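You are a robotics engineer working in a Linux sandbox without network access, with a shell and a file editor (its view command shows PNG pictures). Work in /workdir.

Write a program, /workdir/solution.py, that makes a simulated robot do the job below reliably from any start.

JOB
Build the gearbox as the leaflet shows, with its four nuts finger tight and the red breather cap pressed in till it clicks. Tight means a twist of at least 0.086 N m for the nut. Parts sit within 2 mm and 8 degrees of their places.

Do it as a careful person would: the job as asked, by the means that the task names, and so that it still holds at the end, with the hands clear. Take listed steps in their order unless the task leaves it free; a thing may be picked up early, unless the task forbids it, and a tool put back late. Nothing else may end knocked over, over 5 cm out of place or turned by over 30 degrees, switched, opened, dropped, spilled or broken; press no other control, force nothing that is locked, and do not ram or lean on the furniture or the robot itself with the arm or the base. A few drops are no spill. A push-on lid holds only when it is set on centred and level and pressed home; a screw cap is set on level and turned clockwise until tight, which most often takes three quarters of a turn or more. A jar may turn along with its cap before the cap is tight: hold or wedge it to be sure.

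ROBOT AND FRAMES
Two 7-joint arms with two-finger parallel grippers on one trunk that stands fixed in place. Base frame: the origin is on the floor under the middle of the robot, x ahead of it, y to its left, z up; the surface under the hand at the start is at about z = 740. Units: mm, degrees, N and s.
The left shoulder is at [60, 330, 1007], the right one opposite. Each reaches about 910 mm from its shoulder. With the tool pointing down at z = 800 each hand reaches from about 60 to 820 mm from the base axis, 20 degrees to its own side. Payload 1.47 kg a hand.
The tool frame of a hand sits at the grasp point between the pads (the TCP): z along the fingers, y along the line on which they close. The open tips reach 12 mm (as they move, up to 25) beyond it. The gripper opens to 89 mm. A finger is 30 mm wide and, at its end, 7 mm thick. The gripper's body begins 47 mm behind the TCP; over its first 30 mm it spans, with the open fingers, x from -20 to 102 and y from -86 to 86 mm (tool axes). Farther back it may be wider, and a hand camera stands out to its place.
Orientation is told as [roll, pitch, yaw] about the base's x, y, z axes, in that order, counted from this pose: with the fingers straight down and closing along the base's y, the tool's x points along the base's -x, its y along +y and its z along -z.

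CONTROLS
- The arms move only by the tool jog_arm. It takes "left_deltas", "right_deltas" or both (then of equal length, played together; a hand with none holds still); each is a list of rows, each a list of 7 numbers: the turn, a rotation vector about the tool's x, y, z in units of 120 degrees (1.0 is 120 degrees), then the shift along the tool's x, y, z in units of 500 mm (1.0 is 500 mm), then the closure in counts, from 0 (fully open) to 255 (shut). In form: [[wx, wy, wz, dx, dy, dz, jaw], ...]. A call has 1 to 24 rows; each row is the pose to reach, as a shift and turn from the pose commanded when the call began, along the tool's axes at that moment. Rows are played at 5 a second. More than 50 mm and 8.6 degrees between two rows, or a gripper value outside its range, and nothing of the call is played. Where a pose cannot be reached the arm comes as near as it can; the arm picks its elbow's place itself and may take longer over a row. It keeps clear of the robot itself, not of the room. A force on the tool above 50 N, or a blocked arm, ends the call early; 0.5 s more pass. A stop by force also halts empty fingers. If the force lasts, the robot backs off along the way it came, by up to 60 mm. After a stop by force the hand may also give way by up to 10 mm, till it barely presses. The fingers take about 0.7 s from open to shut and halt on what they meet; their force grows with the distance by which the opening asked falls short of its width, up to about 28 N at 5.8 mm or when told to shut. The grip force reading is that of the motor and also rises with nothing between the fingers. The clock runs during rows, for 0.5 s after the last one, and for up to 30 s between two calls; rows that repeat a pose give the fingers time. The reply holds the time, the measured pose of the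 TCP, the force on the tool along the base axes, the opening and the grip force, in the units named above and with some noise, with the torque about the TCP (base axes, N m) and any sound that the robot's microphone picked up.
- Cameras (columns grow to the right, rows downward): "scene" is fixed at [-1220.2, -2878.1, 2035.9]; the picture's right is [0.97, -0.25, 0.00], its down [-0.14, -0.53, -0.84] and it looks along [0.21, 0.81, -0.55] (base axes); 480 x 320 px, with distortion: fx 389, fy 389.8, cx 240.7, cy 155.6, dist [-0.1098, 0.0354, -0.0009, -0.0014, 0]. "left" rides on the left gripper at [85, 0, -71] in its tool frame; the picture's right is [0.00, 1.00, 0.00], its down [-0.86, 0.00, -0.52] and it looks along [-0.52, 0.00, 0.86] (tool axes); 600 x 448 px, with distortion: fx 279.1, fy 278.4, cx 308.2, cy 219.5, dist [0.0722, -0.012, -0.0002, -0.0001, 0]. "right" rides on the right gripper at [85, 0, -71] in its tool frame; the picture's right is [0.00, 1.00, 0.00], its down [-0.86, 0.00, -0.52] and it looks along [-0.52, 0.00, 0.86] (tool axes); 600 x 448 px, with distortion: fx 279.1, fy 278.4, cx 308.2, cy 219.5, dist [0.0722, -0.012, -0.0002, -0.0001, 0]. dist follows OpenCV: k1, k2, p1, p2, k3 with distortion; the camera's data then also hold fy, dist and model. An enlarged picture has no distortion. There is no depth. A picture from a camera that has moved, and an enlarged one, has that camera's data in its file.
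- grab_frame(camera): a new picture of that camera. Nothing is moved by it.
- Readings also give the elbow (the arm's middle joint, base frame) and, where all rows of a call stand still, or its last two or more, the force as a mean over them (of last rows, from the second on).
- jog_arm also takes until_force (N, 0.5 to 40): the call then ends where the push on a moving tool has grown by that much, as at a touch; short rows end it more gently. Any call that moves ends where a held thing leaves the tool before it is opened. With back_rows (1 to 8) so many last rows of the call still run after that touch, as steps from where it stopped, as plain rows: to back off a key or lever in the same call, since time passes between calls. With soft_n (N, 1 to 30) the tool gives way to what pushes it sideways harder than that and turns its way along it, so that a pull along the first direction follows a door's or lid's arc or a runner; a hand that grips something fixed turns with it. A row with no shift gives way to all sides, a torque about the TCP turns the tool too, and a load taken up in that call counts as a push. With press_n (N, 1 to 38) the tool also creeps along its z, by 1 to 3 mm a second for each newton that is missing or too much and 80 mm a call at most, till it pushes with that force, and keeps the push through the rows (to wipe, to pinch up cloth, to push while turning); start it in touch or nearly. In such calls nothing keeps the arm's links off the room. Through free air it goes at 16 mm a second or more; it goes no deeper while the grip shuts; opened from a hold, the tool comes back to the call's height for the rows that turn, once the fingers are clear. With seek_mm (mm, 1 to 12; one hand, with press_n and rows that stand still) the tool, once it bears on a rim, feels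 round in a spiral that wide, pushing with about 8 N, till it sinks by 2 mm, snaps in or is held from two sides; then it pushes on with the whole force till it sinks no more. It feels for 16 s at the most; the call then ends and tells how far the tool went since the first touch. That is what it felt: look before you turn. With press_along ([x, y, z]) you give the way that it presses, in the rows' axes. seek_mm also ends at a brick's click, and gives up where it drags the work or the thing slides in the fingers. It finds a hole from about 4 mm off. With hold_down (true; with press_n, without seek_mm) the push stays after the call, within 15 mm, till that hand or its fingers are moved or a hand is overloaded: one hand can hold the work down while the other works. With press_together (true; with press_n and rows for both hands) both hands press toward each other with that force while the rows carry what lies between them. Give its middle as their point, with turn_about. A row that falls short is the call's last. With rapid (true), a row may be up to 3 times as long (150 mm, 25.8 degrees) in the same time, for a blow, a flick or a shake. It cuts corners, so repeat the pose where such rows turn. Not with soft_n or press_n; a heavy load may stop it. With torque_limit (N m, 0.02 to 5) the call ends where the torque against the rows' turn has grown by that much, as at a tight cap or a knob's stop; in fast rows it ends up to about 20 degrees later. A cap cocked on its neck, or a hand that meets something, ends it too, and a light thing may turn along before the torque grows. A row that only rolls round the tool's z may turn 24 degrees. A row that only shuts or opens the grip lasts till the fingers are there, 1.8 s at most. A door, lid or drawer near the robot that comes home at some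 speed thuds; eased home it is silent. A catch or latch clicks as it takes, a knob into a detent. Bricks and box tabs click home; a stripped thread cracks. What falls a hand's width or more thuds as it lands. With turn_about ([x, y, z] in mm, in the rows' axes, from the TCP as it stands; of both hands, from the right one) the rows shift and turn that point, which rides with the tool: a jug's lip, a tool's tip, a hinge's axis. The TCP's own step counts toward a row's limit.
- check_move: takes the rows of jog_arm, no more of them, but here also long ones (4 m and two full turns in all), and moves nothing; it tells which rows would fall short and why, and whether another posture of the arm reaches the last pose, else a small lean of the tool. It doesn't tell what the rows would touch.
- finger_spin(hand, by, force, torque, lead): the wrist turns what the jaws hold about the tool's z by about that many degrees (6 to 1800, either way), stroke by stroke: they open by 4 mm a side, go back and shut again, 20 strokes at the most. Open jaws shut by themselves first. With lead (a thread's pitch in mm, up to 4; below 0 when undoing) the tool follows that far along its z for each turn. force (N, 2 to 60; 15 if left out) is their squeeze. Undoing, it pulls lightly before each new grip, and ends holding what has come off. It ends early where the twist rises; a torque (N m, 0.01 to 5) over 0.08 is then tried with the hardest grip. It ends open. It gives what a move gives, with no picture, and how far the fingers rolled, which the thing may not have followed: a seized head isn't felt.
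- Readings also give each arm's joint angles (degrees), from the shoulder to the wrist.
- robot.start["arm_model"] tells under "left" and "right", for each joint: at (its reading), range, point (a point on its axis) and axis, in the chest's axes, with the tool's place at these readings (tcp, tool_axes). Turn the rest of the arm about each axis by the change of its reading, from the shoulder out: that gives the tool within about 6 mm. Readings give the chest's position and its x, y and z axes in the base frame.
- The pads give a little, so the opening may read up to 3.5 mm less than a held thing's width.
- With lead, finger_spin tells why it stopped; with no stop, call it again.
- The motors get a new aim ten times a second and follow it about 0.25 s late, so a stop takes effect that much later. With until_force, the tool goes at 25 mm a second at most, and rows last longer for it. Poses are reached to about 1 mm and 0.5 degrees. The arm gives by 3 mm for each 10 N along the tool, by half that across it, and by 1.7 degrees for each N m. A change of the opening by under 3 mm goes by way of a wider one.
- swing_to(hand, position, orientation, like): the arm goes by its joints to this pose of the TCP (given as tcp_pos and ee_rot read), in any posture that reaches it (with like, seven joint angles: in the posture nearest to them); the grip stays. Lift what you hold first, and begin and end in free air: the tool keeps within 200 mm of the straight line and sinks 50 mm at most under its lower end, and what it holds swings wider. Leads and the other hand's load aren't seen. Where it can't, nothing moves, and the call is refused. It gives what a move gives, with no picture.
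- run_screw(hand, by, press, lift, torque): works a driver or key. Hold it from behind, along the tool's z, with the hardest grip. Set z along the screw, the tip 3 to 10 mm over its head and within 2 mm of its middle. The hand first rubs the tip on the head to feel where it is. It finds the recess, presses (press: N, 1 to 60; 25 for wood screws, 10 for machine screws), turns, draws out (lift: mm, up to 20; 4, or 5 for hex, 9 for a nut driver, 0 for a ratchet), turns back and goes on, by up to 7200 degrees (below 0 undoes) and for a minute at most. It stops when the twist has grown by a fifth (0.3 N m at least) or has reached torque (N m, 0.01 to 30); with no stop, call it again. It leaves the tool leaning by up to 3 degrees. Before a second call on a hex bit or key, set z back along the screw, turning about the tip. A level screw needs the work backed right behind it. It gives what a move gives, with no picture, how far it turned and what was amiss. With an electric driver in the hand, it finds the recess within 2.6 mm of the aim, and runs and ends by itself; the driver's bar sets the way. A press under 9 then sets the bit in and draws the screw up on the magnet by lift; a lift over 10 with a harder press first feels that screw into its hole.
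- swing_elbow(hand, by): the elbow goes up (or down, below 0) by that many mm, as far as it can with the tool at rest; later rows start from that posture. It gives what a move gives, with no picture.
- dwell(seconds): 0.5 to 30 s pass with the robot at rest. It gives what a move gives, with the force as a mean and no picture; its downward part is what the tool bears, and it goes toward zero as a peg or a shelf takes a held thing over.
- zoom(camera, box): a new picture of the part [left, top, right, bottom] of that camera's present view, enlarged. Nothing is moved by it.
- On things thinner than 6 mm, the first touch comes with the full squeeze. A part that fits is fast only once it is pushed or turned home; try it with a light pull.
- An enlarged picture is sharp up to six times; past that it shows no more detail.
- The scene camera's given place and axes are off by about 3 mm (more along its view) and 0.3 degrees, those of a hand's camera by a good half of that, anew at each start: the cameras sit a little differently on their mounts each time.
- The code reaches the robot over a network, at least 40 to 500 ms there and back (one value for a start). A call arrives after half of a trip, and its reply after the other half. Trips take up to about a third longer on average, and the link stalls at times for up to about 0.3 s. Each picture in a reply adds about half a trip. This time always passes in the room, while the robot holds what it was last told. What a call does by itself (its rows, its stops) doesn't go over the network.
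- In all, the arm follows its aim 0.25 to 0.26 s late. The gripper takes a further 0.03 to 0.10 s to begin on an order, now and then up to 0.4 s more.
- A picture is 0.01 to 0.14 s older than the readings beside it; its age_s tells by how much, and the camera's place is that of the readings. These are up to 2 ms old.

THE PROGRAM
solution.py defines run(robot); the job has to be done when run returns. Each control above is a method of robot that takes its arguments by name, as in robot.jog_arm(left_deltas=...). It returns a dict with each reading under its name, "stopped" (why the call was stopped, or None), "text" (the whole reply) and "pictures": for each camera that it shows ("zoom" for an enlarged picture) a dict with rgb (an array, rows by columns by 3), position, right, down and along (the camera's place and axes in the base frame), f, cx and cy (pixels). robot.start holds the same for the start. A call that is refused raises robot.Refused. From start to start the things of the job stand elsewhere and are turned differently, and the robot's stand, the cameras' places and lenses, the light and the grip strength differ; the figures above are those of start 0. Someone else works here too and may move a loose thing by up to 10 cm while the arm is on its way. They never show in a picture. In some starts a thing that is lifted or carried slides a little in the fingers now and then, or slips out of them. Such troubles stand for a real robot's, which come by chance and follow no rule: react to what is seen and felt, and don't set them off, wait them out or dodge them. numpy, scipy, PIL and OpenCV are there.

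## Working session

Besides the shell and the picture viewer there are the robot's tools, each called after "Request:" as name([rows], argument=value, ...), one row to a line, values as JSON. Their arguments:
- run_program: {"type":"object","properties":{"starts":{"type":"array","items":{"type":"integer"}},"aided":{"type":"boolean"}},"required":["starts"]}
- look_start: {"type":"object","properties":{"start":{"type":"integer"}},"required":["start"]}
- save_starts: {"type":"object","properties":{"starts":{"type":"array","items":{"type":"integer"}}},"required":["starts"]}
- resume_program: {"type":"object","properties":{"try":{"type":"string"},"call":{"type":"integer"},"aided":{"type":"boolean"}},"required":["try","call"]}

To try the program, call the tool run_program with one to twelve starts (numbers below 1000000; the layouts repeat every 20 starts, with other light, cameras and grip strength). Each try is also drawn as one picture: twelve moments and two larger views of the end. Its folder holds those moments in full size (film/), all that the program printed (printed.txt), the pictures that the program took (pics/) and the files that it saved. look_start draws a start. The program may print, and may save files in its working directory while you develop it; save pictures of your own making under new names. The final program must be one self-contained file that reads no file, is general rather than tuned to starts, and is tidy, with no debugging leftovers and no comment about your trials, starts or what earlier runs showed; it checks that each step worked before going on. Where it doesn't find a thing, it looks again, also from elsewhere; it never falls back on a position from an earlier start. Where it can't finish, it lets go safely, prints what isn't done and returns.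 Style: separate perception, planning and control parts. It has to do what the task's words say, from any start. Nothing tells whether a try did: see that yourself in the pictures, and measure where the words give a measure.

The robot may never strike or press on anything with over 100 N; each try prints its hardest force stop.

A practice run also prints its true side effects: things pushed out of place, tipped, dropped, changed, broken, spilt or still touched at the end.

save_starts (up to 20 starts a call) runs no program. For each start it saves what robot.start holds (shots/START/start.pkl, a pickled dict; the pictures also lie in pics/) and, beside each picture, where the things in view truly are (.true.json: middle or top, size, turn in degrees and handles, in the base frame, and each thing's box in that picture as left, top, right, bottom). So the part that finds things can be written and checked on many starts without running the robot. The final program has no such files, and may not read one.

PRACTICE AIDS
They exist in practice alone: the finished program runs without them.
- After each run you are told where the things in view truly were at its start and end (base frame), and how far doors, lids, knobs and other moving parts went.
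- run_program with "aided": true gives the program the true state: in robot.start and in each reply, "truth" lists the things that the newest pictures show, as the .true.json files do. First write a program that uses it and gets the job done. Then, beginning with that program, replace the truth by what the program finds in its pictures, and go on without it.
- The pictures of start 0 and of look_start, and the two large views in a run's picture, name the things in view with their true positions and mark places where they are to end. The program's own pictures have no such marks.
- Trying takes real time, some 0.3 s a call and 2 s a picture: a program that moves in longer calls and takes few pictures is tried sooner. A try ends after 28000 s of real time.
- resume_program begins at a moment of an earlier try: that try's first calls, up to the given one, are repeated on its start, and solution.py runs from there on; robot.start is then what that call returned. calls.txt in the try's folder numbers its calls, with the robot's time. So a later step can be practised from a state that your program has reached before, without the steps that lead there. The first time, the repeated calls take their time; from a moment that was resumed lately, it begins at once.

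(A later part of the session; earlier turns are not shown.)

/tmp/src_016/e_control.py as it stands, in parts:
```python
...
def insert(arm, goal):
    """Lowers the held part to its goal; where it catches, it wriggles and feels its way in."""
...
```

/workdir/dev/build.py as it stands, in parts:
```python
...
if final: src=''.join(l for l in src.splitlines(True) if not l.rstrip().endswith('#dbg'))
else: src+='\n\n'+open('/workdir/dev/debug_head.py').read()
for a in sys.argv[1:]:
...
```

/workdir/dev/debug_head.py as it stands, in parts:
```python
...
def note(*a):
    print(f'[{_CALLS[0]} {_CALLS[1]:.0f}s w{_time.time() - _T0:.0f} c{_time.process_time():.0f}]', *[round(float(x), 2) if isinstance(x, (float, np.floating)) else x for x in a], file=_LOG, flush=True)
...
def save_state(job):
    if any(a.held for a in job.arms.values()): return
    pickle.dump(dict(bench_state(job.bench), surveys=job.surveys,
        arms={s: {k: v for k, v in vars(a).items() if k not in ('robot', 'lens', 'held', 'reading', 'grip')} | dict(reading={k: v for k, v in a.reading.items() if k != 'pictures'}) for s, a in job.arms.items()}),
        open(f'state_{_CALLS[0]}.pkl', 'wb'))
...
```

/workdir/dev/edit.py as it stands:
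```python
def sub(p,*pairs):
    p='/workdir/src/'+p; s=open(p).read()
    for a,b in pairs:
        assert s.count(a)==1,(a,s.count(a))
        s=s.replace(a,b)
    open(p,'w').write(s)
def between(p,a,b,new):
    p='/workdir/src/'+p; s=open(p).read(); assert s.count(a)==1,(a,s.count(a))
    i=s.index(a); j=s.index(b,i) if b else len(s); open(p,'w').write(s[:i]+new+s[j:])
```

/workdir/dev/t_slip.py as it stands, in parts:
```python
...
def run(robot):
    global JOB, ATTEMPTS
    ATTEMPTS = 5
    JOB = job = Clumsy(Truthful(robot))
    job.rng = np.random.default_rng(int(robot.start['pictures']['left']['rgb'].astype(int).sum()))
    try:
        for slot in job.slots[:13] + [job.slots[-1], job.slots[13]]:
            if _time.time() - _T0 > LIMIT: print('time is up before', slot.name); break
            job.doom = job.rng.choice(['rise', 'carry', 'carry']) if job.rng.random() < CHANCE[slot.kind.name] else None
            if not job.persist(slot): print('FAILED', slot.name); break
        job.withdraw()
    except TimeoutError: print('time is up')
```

```bash
cd /workdir && python3 - <<'E'
import sys; sys.path.insert(0,'dev')
from edit import sub
sub('dev/debug_head.py',("('robot', 'lens', 'held', 'reading', 'grip')","('robot', 'lens', 'held', 'reading', 'grip', 'play', 'rise')"))
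sub('dev/t_slip.py',("    except TimeoutError: print('time is up')","""    except TimeoutError: print('time is up')
    except Exception:
        import traceback
        note(traceback.format_exc()); print(traceback.format_exc()[-400:])"""))
E
cat src/e_control.py src/f_job.py
```

```text
# ======================================================================================
# Control
# ======================================================================================

TIGHT = 0.105   # N m; the job's 0.086 with a margin for the noise of the readings


class Setback(Exception):
    """A step went wrong in a way that another attempt may mend."""


class Arm:
    """One arm with its gripper and its camera."""

    PARKED_JOINTS = [-20.0, -25.0, 0.0, 135.0, 0.0, 70.0, -110.0]

    def __init__(self, robot, side):
        self.robot, self.side = robot, side
        self.reading = robot.start
        self.lens = View(robot.start["pictures"][side])
        self.mount_error, self.bias, self.bench_colour = np.zeros(6), np.zeros(3), None
        position = self.read("tcp_pos")
        self.aim = np.r_[position, 0, 0, bearing_from_shoulder(side, position)
                         + SIDE_SIGN[side] * (self.read("joint angles")[6] + 180)]
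        self.aim, self.fixes = self.pose, 1     # the commanded pose, and the readings behind it
        self.asked_opening = FULL_OPENING
        self.held, self.grip = None, None       # the thing in the fingers, in the tool frame
        self.clicks = 0
        self.parked = False

    def call(self, control, **arguments):
        try:
            return getattr(self.robot, control)(**arguments)
        except self.robot.Refused as refusal:
            raise Setback(f"the {self.side} arm refused: {refusal}") from refusal

    def read(self, name):
        return np.array(self.reading[f"{self.side}_{name}"], float)

    @property
    def pose(self):
        angles = self.read("ee_rot")
        return np.r_[self.read("tcp_pos"), angles[:2], self.aim[5] + wrap(angles[2] - self.aim[5])]

    @property
    def tool(self):
        return tool_frame(self.pose)

    @property
    def opening(self):
        return float(self.read("width"))

    @property
    def shape(self):
        return Shape(self.grip.width, self.held) if self.held else empty_hand(self.asked_opening)

    @property
    def load(self):
        """The held thing where it now is."""
        return Thing(self.held.kind, self.tool @ self.held.placed)

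    def bringing(self, goal):
        """The pose that brings the held thing to this frame."""
        return tool_pose(goal @ np.linalg.inv(self.held.placed), self.aim[5])

    def twist_about(self, centre):
        """The torque (N m) with which something resists a clockwise turn about this upright."""
        lever = (self.pose[:3] - centre) / 1000
        return float(self.read("ft_torque")[2] + np.cross(lever, self.read("wrist_force"))[2])

    def play(self, poses, openings=None, **options):
        """Sends the poses as the rows of one call; tells whether they were all played."""
        base, rows = tool_frame(self.aim), []
        openings = openings or [self.asked_opening] * len(poses)
        for pose, opening in zip(poses, openings):
            change = change_between(base, tool_frame(pose))
            closure = 255 * (1 - opening / FULL_OPENING)
            rows.append(np.r_[change[3:] / 120, change[:3] / 500, closure].tolist())
        self.reading = self.call("jog_arm", **{f"{self.side}_deltas": rows}, **options)
        self.asked_opening, self.parked = openings[-1], False
        self.clicks += "snap" in self.reading["text"].partition("heard")[2]
        stopped, short = self.reading["stopped"], "short by" in self.reading["text"]
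        if short or "press_n" in options or (stopped and "asked" not in stopped):
            self.lose_aim()
        elif stopped:
            way = np.vstack([np.linspace(a, b, 60) for a, b in zip([self.aim, *poses], poses)])
            self.aim = way[np.argmin(np.linalg.norm(way - self.pose, axis=1))]
        else:
            self.aim = poses[-1]
        if self.held and self.opening < 0.5 * self.grip.width:
            name, self.held = self.held.kind.name, None
            raise Setback(f"the {name} slipped out of the fingers")
        return not (stopped or short)

    def lose_aim(self):
        self.aim, self.fixes = self.pose, 0

    def go(self, waypoints, pace=40.0):
        """Goes through free air, each leg starting and ending softly; tells whether it arrived."""
        poses, start = [], self.aim
        for end in waypoints:
            steps = steps_between(start, end, pace, 8.0)
            if steps > 0.002:
                speeds = np.r_[0.3, 0.7, np.ones(int(max(np.ceil(steps - 2), 0))), 0.7, 0.3]
                speeds = speeds if steps > 0.3 else np.ones(1)
                poses += [start + (end - start) * t for t in np.cumsum(speeds) / speeds.sum()]
            start = end
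        poses += [start] * 2
        for chunk in np.array_split(np.array(poses), np.ceil(len(poses) / 21)):
            played = self.play(chunk)
            if self.reading["stopped"]:
                raise Setback(f"the {self.side} arm {self.reading['stopped']}")
            if not played or np.abs(change_between(tool_frame(self.aim), self.tool)).max() > 5:
                note('SHORT', self.side, chunk[-1], self.pose - chunk[-1])  #dbg
                self.lose_aim()
                return False
        note('move', self.side, self.aim, 'miss', self.pose - self.aim)  #dbg
        self.fixes += 1
        self.aim = self.aim + (self.pose - self.aim) / min(self.fixes, 5)
        return True

    def move(self, pose):
        if not any(self.go([pose]) for _ in range(2)):
            raise Setback(f"the {self.side} arm fell short of its pose")

    def travel(self, pose, solids):
        if not any(self.go(plan_route(self.side, self.aim, pose, self.shape, solids))
                   for _ in range(3)):
            raise Setback(f"the {self.side} arm fell short of its pose")

    def rise(self):
        """Goes straight up to travel height, as far as the arm can."""
        top = self.shape.hovering(self.aim)
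        if top[2] > self.aim[2]:
            self.go([top], pace=20.0)

    def feel_to(self, pose, force, pace=5.0):
        """Goes straight to a pose unless it meets something; tells whether it got there."""
        count = int(np.ceil(steps_between(self.aim, pose, pace, 3.0)))
        poses = np.linspace(self.aim, pose, int(np.clip(count, 1, 22)) + 1)[1:]
        return self.play([*poses, pose, pose], until_force=force)

    def stay(self, rows=1, **options):
        self.play([self.aim] * rows, **options)

    def open_to(self, opening):
        self.play([self.aim], [min(opening, FULL_OPENING)])

    def release(self, play=RELEASE_PLAY):
        self.held = None
        self.open_to(max(self.grip.width if self.grip else 0, self.opening) + play)

    def park(self, solids):
        """Takes the arm out of the other's way and puts its elbow back in its usual place."""
        if self.parked:
            return
        sign = SIDE_SIGN[self.side]
        pose = np.array([380.0, 450.0 * sign, 1000.0, 0.0, 0.0, 90.0 * sign])
        if solids:
            clear = np.r_[min(self.aim[0], 480), self.aim[1], 980, 0, 0, self.aim[5]]
            self.go(plan_route(self.side, self.aim, within_reach(self.side, clear), self.shape,
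                               solids))
        try:
            self.reading = self.call("swing_to", hand=self.side, position=pose[:3].tolist(),
                                     orientation=pose[3:].tolist(), like=self.PARKED_JOINTS)
            self.aim, self.fixes = pose, 3
        except Setback:
            self.travel(pose, solids)
        self.parked = True

    def wide_view(self):
        picture = self.call("grab_frame", camera=self.side)["pictures"][self.side]
        return View(picture, self.mount_error, self.bias).mask_hand(self.opening)

    def close_view(self, solids, margin):
        """An enlarged picture that takes in these solids."""
        corners = np.vstack([solid.hull(margin) for solid in solids])
        pixels = self.lens.project(apply(self.lens.tool @ np.linalg.inv(self.tool), corners))
        whole = np.array(self.lens.clear.shape[::-1])
        low, high = np.clip(pixels.min(axis=0), 0, whole), np.clip(pixels.max(axis=0), 0, whole)
        size = whole * max(((high - low) / whole).max(), 1 / 6)
        corner = np.clip((low + high - size) / 2, 0, whole - size)
        window = np.round(np.r_[corner, corner + size]).astype(int).tolist()
        picture = self.call("zoom", camera=self.side, box=window)["pictures"]["zoom"]
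        return View(picture, self.mount_error, self.bias, self.bench_colour)


def insert(arm, goal):
    """Lowers the held part to its goal; where it catches, it wriggles and feels its way in."""
    kind, pose = arm.held.kind, arm.bringing(goal)
    near_enough = 1.6 if kind in (BEARING, NUT, CAP) else 4.5
    swing = 1 if kind is COVER else 5
    wriggle = np.array([[0.8 * np.cos(a), 0.8 * np.sin(a), 0, 0, 0, swing * np.sin(a / 2)]
                        for a in np.linspace(0, 4 * np.pi, 17)])
    for attempt in range(4):
        arm.feel_to(np.r_[arm.aim[:2], pose[2] - 0.7, arm.aim[3:]], 9 if attempt else 5, 3)
        note('insert', arm.pose - pose, arm.read('wrist_force'), bool(arm.reading['stopped']))  #dbg
        if arm.pose[2] - pose[2] < (near_enough if attempt else 1.6):
            return True
        if attempt == 1:
            arm.play([*(arm.aim + wriggle), arm.aim], press_n=5)
        elif attempt == 2:
            arm.stay(4, press_n=8, seek_mm=3)
    return kind is NUT and arm.pose[2] - pose[2] < 4.5


def push_home(arm, top, opening):
    """Pushes a part that has been let go down to this height with the fingertips, if it goes."""
    arm.move(above(arm.aim, 14))
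    arm.open_to(opening)
    pose = np.r_[top[:2], top[2] + tip_reach(opening), 0, 0, arm.aim[5]]
    arm.move(np.r_[pose[:2], arm.aim[2], pose[3:]])
    for depth, force in ((2, 14), (4, 22), (7, 32)):
        arm.feel_to(above(pose, -depth), force, 2)
        note('push home', arm.pose - pose, arm.read('wrist_force'), bool(arm.reading['stopped']))  #dbg
        if arm.pose[2] - pose[2] < 0.7:
            return True
    return arm.pose[2] - pose[2] < 1.3


def click_in(arm):
    """Presses the held cap into its hole until it is heard to click."""
    for force in (12, 18):
        if not arm.clicks:
            arm.stay(8, press_n=force)
            note('press', force, arm.load.position, arm.read('wrist_force'), arm.clicks)  #dbg


def tighten(arm, centre, room):
    """Turns a nut that has begun to resist on in small steps; tells whether it got tight.

    The twist is judged while the hand rests, by the mean reading of the last two steps.
    """
    start, twists = arm.aim, [0.0] * 3
    for turn in np.arange(4, min(room, 41), 4):
        arm.play([screwed(start, centre, turn)] * 2)
        for _ in range(3):
            arm.stay()
            twists.append(arm.twist_about(centre))
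        note('   tighten', turn, np.mean(twists[-3:]) * 1000, arm.opening)  #dbg
        if np.mean(twists[-6:]) > TIGHT:
            return True
    return False


def run_down(arm, nut):
    """Turns the gripped nut down its stud, stroke by stroke; tells whether it got tight."""
    centre = nut.position - (arm.pose - arm.aim)[:3]
    first, begin, foot = arm.aim, 0.0, min(nut.position[2] - BENCH_HEIGHT, THREAD_START)
    seat, open_wide = CASE_RIM + COVER_PLATE, NUT.grip_width + 6
    for _ in range(28):
        start = arm.aim
        turns = np.linspace(0, STROKE - begin, 7 if foot > seat + 1.8 else 16)[1:]
        free = arm.play([screwed(start, centre, turn) for turn in turns], rapid=True,
                        torque_limit=0.09)
        note('stroke', foot, start[5] - arm.aim[5], arm.pose - arm.aim, arm.read('wrist_force'), arm.twist_about(centre), arm.opening, arm.reading['stopped'])  #dbg
        if not free and tighten(arm, centre, STROKE + 10 - (first[5] - arm.aim[5])):
            return True
        foot = max(foot - THREAD_PITCH * (start[5] - arm.aim[5]) / 360, seat)
        reached = first[5] - arm.aim[5]
        begin = (reached + 5) % 60 - 5
        height = BENCH_HEIGHT + foot + NUT.grip_height + tip_reach(NUT.grip_width)
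        back = [screwed(first, centre, turn) for turn in np.linspace(reached, begin, 8)[1:]]
        back = [above(pose, height - pose[2]) for pose in back]
        arm.play([arm.aim, *back, back[-1], back[-1]], [open_wide] * 9 + [0], rapid=True)
        if arm.opening < NUT.grip_width / 2:
            break
    return False


# ======================================================================================
# The job
# ======================================================================================

ATTEMPTS = 8
GOOD_FIT, FAIR_FIT, POOR_FIT = 0.58, 0.42, 0.3
SURVEY_STATIONS = ((360, 470), (590, 400), (590, 110), (400, 30), (360, 270))
LOOK_ALIKES = ((NUT, PINION_SHAFT, SMALL_GEAR), (SHORT_SHAFT, LONG_SHAFT))


class Scout:
    """Moves the cameras about and keeps what is known of the bench up to date."""

    def __init__(self, robot):
        self.arms = {side: Arm(robot, side) for side in SIDE_SIGN}
        self.slots = leaflet_steps()
        self.bench = None
        self.surveys = 0

    def solids(self):
        return self.bench.solids() if self.bench else []

    def use(self, side):
        """Gives one arm the bench to itself."""
        for arm in self.arms.values():
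            if arm.side != side:
                arm.park(self.solids())
        return self.arms.get(side)

    def sides(self):
        """Both sides, that of the arm at work first."""
        return sorted(SIDE_SIGN, key=lambda side: self.arms[side].parked)

    def survey(self):
        """Looks all over the bench for the gearbox, the furniture and the parts."""
        stations = self.look_over_bench()
        views = list(stations)
        if self.bench is None:
            self.set_up(stations)
        bench = self.bench
        earlier, bench.loose = bench.loose, []
        bench.furniture[BLOCK] = find_block(views, bench.origin) or bench.furniture[BLOCK]
        if not self.track_gearbox(self.over_gearbox()):
            self.find_gearbox_anew(views)
        self.confirm(self.candidates(views, earlier), stations)
        if bench.missing():
            self.search_missing(views)
        note('SURVEYED', len(bench.loose), 'missing', [k.name for k in bench.missing()])  #dbg

    def look_over_bench(self):
        """Wide views of all the bench, from new places each time, with their arms and poses."""
        stations, shift = {}, 25 * spokes(137 * self.surveys) * (self.surveys > 0)
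        self.surveys += 1
        for side in self.sides():
            arm, sign = self.use(side), SIDE_SIGN[side]
            arm.park(self.solids())
            arm.open_to(FULL_OPENING)
            colours = []
            for x, y in SURVEY_STATIONS + shift[:2]:
                pose = within_reach(side, np.array([x, sign * y, 985, 0, 10, sign * 90.0]))
< truncated lines 333-432 >
...es."""
        middle = np.mean([solid.placed[:3, 3] for solid in solids], axis=0)
        arm, views = self.use("left" if middle[1] > 0 else "right"), []
        arm.asked_opening = FULL_OPENING
        for pose in viewpoints(arm.side, middle, self.solids()):
            arm.travel(pose, self.solids())
            views.append(arm.close_view(solids, margin).mask_hand(arm.opening))
        return views

    def study(self, place):
        """Looks for the missing parts round a place, however they lie; gives the doubtful finds."""
        bench, absent, doubtful = self.bench, [], []
        views = self.look_round([cylinder(65, -15, 35).moved(frame(place))], 0)
        for kind in bench.missing() if len(views) > 1 else []:
            if kind in absent:
                continue
            thing = Thing(kind, *locate_anyhow(views, kind, place, 60, bench.solids(),
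                                               bench.nests(kind)))
            keep('study', views, kind, place, thing.placed, thing.certainty, bench)  #dbg
            if thing.certainty > FAIR_FIT and bench.bears(thing):
                closer = self.look_round(thing.solids, 10)
                centre = thing.middle  #dbg
                thing = Thing(kind, *locate_anyhow(closer if len(closer) > 1 else views, kind,
                                                   thing.middle, 12, bench.solids(), [thing.placed]))
                keep('closer', closer, kind, centre, thing.placed, thing.certainty, bench)  #dbg
            if thing.certainty > FAIR_FIT and bench.bears(thing):
                if thing.certainty > GOOD_FIT:
                    bench.enlist(Thing(kind, thing.placed))
                    continue
                doubtful.append(thing)
            absent.append(kind)
        return doubtful

    def over_gearbox(self):
        """Brings an empty hand over the gearbox."""
        arm = self.use(self.sides()[0])
        arm.asked_opening = FULL_OPENING
        pose = np.r_[self.bench.case.position + 135 * UP, 0, 0, 90 * SIDE_SIGN[arm.side]]
        arm.travel(within_reach(arm.side, pose), self.solids())
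        return arm

    def track_gearbox(self, arm):
        """Looks where the case is now, for it stands loose; tells whether it was seen."""
        bench = self.bench
        top = bench.cover or bench.case
        view = arm.close_view(bench.case.solids[1:], 6)
        hand = view.fingers(arm.opening) + (arm.load.solids if arm.held else [])
        blockers = bench.solids(but=top) + hand
        guess, _ = search([view], top.kind, top.placed, 12, np.arange(-5, 5.1), 0.8, blockers)
        placed, fit = refine([view], top.kind, guess, blockers=blockers)
        note('track', top.kind.name, change_between(top.placed, placed)[[0, 1, 5]], fit)  #dbg
        snap(view, top.kind, placed, 'track', blockers)  #dbg
        if fit < POOR_FIT:
            return False
        bench.move_gearbox(placed @ np.linalg.inv(top.placed))
        if bench.cover:
            play = np.array([0.7, 0.7, 0.01, 0.01, 0.01, 0.4])
            case, fit = refine([view], CASE, bench.case.placed, play,
                               bench.solids(but=bench.case) + hand)
            note('   studs', change_between(bench.case.placed, case)[[0, 1, 5]], fit)  #dbg
            if fit > POOR_FIT:
                bench.case.placed = case
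        return True

    def find_gearbox_anew(self, views):
        """Follows a gearbox that has been moved far; one that is only hidden stays as known."""
        top = self.bench.cover or self.bench.case
        found = find_marked(views, top.kind, top.position, 130)
        if found:
            change = frame((*found.position[:2], top.position[2]), heading(found.placed))
            change = change @ np.linalg.inv(top.placed)
            self.bench.move_gearbox(change)
            if not self.track_gearbox(self.over_gearbox()):
                self.bench.move_gearbox(np.linalg.inv(change))

    def check_gearbox(self, slot):
        """Looks where the gearbox is, and how the parts that a gear must fit are turned."""
        arm = self.over_gearbox()
        self.track_gearbox(arm)
        for thing in (self.bench.fitted[other] for other in (slot.shaft, slot.mate) if other):
            view = arm.close_view(thing.solids, 6)
            blockers = self.bench.solids(but=thing) + view.fingers(arm.opening)
            placed, fit = locate(view, thing.kind, thing.placed, 4, blockers)
            note('heading', thing.kind.name, wrap(heading(placed) - heading(thing.placed), thing.kind.look_period), fit)  #dbg
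            snap(view, thing.kind, placed, 'heading', blockers)  #dbg
            if fit > GOOD_FIT:
                thing.placed = frame(thing.position, heading(placed))

    def check_hold(self, arm, likely):
        """Looks how the part sits in the fingers; tells whether that could be made out."""
        view = arm.close_view(arm.load.solids, 9)
        placed, fit = locate_held(view, arm.held, arm.grip.width, likely)
        snap(view, arm.held.kind, view.tool @ placed, 'hold', view.fingers(arm.grip.width + 0.8))  #dbg
        if fit > FAIR_FIT:
            arm.held.placed = placed
        return fit > FAIR_FIT

    def check_seated(self, arm, slot, turn):
        """Looks whether a part sits at home, from several sides if in doubt, and notes it."""
        thing = Thing(slot.kind, frame(self.bench.home(slot)[:3, 3], turn))
        views = [arm.close_view(thing.solids, 8)]
        hand = views[0].fingers(arm.opening)
        for again in (False, True):
            if again:
                views, hand = self.look_round(thing.solids, 8) or views, []
            placed, fit = locate_seated(views, slot.kind, thing.placed, self.solids() + hand)
            note('verify', slot.name, change_between(thing.placed, placed), 'fit', fit)  #dbg
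            snap(views[0], slot.kind, placed, 'verify', self.solids() + hand)  #dbg
            if fit > GOOD_FIT and abs(placed[2, 3] - thing.position[2]) < 3 and lean(placed) < 8:
                self.bench.fitted[slot] = Thing(slot.kind, frame(thing.position, heading(placed)))
                return
        raise Setback(f"the {slot.kind.name} doesn't sit right")


class Job(Scout):
    """Fits the parts one after the other."""

    def approach(self, plan):
        arm = self.use(plan.side)
        arm.asked_opening = min(plan.opening, FULL_OPENING)
        arm.travel(arm.shape.hovering(plan.pose), self.solids())
        return arm

    def choose(self, slot, parts):
        """The first of the parts that the fingers can get at, and the plan for it."""
        for thing in parts:
            plan = plan_transfer(self.bench, thing, slot)
            if plan:
                note('plan', thing.kind.name, plan.side, plan.pose, plan.opening, plan.cost, f'RELAY {lean(thing.placed):.0f}>{lean(plan.grip.rest):.0f}' if plan.stops else 'direct')  #dbg
                return thing, plan
        raise Setback(f"no {slot.kind.name} is {'within reach' if parts else 'in sight'}")

    def fetch(self, slot):
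        """Takes a part into a hand that can fit it, by way of the bench where it has to."""
        for _ in range(4):
            thing, plan = self.choose(slot, self.bench.parts_for(slot))
            if lean(thing.placed) < UPRIGHT:
                if not self.inspect(self.approach(plan), thing) or thing.kind is not slot.kind:
                    raise Setback(f"the {slot.kind.name} is no longer where it was")
                thing, plan = self.choose(slot, [thing])
            arm = self.approach(plan)
            self.pick_up(arm, thing, plan)
            if not plan.stops:
                return arm
            self.put_down(arm, plan.stops)
        raise Setback(f"no hand can bring the {slot.kind.name} to the case")

    def close_on(self, arm, plan):
        name = plan.grip.kind.name
        if not arm.feel_to(plan.pose, 4) and arm.pose[2] > plan.pose[2] + 1.5:
            raise Setback(f"the fingers met something on the way to the {name}")
        arm.grip = plan.grip
        arm.open_to(0)
        note('gripped', name, arm.opening, arm.read('gripper_force'), arm.pose - plan.pose)  #dbg
        if abs(arm.opening - plan.grip.width + 1) > 3:
            raise Setback(f"the fingers missed the {name}")

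    def pick_up(self, arm, thing, plan):
        kind = thing.kind
        self.close_on(arm, plan)
        held = np.linalg.inv(arm.tool) @ thing.placed
        held[1, 3] -= apply(held @ pinch_axis(kind), UP * kind.grip_height)[1]
        arm.held = Thing(kind, held)
        if not self.check_hold(arm, JUST_TAKEN) and not plan.stops:
            arm.release()
            raise Setback(f"the {kind.name} sits askew in the fingers")
        self.bench.loose.remove(thing)
        arm.rise()

    def carry(self, arm, goals, stroke=0.0):
        """Brings the held part over the best of the goals, and gives that goal."""
        goal, _ = best_placing(arm.side, arm.grip, goals, self.solids(), stroke)
        pose = hand_pose(arm.side, goal @ arm.grip.tool)
        note('carry', pose, _)  #dbg
        arm.travel(arm.shape.hovering(pose), self.solids())
        return goal

    def put_down(self, arm, stops):
        kind, stop = arm.held.kind, self.carry(arm, stops)
        if arm.feel_to(above(arm.bringing(stop), 22), 4):
            self.check_hold(arm, SAGGED if lean(arm.tool) > 170 else BETWEEN_PADS)
            if arm.feel_to(above(arm.bringing(stop), 7), 4):
                arm.feel_to(above(arm.bringing(stop), -6), 2.5, 1.0)
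        thing = arm.load
        note('put down', kind.name, thing.position - stop[:3, 3], lean(thing.placed), arm.read('wrist_force'))  #dbg
        arm.release()
        arm.release()
        arm.rise()
        place = np.r_[thing.middle[:2], BENCH_HEIGHT]
        if will_stand(kind, stop):
            self.bench.loose.append(Thing(kind, frame(place, heading(thing.placed))))
        else:
            self.bench.enlist(*self.study(place + 15 * UP))

    def enter(self, arm, slot):
        """Brings the held part into its slot, as far as the fingers take it."""
        bench, kind = self.bench, slot.kind
        short_of_home = {NUT: THREAD_START - slot.home, CAP: 4.0}.get(kind, 0.0)
        for _ in range(3):
            goal = self.carry(arm, bench.goals(slot), stroke_of(kind))
            before = bench.home(slot)
            if kind is not COVER and not self.track_gearbox(arm):
                raise Setback("the gearbox is no longer where it was")
            goal = bench.home(slot) @ np.linalg.inv(before) @ goal
            entry = raised(goal, BENCH_HEIGHT + slot.entry - goal[2, 3])
            if not arm.feel_to(above(arm.bringing(entry), 18), 4):
                raise Setback(f"something is in the way of the {kind.name}")
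            if not self.check_hold(arm, SAGGED) or lean(arm.held.placed) < 172:
                raise Setback(f"the {kind.name} has turned in the fingers")
            arm.move(above(arm.bringing(entry), 5))
            if insert(arm, raised(goal, short_of_home)):
                return
            arm.rise()
        raise Setback(f"the {kind.name} would not go in")

    def secure(self, arm, slot, thing):
        """Screws or presses home a part that has entered its slot, and lets go of it."""
        kind, fast = slot.kind, True
        top = apply(self.bench.home(slot), UP * kind.height)
        if kind is NUT:
            arm.held = None
            fast = run_down(arm, thing)
        elif kind is CAP and arm.held:
            click_in(arm)
        arm.release()
        if kind is BEARING:
            fast = push_home(arm, top, 15.0)
        elif kind is CAP and not arm.clicks:
            fast = push_home(arm, top, 2.0)
        arm.rise()
        if not fast:
            raise Setback(f"the {kind.name} did not get fast")
        self.check_seated(arm, slot, heading(thing.placed) if kind is not NUT else arm.aim[5])

    def fit(self, slot):
        bench, kind = self.bench, slot.kind
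        for arm in self.arms.values():
            arm.clicks = 0
        thing = next(iter(bench.parts_for(slot)), None)
        left = bench.depth_left(slot, thing) if thing else np.inf
        if kind in (BEARING, NUT, CAP) and np.isfinite(left):
            plan = plan_return(bench, thing, slot)
            arm = self.approach(plan)
            if kind is NUT:
                self.close_on(arm, plan)
            else:
                arm.feel_to(plan.pose, 4)
            self.secure(arm, slot, bench.loose.pop(bench.loose.index(thing)))
        elif left < 1.5:
            bench.fitted[slot] = bench.loose.pop(bench.loose.index(thing))
        else:
            if slot.shaft or kind is COVER:
                self.check_gearbox(slot)
            arm = self.fetch(slot)
            self.enter(arm, slot)
            self.secure(arm, slot, arm.load)

    def free_hands(self):
        """Puts down what a hand still holds, and takes the hands up."""
        for arm in self.arms.values():
            if arm.held:
                arm.rise()
                spots = free_spots(self.bench, arm.held.kind, self.solids())
                self.put_down(arm, rests_on(spots[:8], arm.grip))
            elif not arm.parked:
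                arm.release()
                arm.rise()

    def persist(self, slot):
        """Tries to fill a slot, with a new survey after each setback; tells whether it did."""
        for attempt in range(ATTEMPTS):
            try:
                if attempt or not self.bench:
                    self.free_hands()
                    self.survey()
                save_state(self)  #dbg
                self.fit(slot)
                self.bench.mishaps.clear()
                return True
            except Setback as setback:
                print(f"{slot.name}: {setback}")
                note('SETBACK', slot.name, setback)  #dbg
                if self.bench:
                    self.bench.mishaps += [arm.pose for arm in self.arms.values() if not arm.parked]
                    save_state(self)  #dbg
        return False

    def withdraw(self):
        """Leaves the bench with empty hands."""
        for _ in range(3):
            try:
                self.free_hands()
                self.use(None)
                return
            except Setback as setback:
                print(f"withdrawing: {setback}")

    def build(self):
        for number, slot in enumerate(self.slots):
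            if self.bench and slot in self.bench.fitted: continue  #dbg
            if not self.persist(slot):
                print("Not done:", ", ".join(slot.name for slot in self.slots[number:]))
                break
        else:
            print("The gearbox is built: the nuts are tight and the breather cap is home.")
        self.withdraw()


def run(robot):
    robot = Logged(robot)  #dbg
    Job(robot).build()Traceback (most recent call last):
  File "<stdin>", line 3, in <module>
  File "/workdir/dev/edit.py", line 2, in sub
    p='/workdir/src/'+p; s=open(p).read()
                           ~~~~^^^
FileNotFoundError: [Errno 2] No such file or directory: '/workdir/src/dev/debug_head.py'
```

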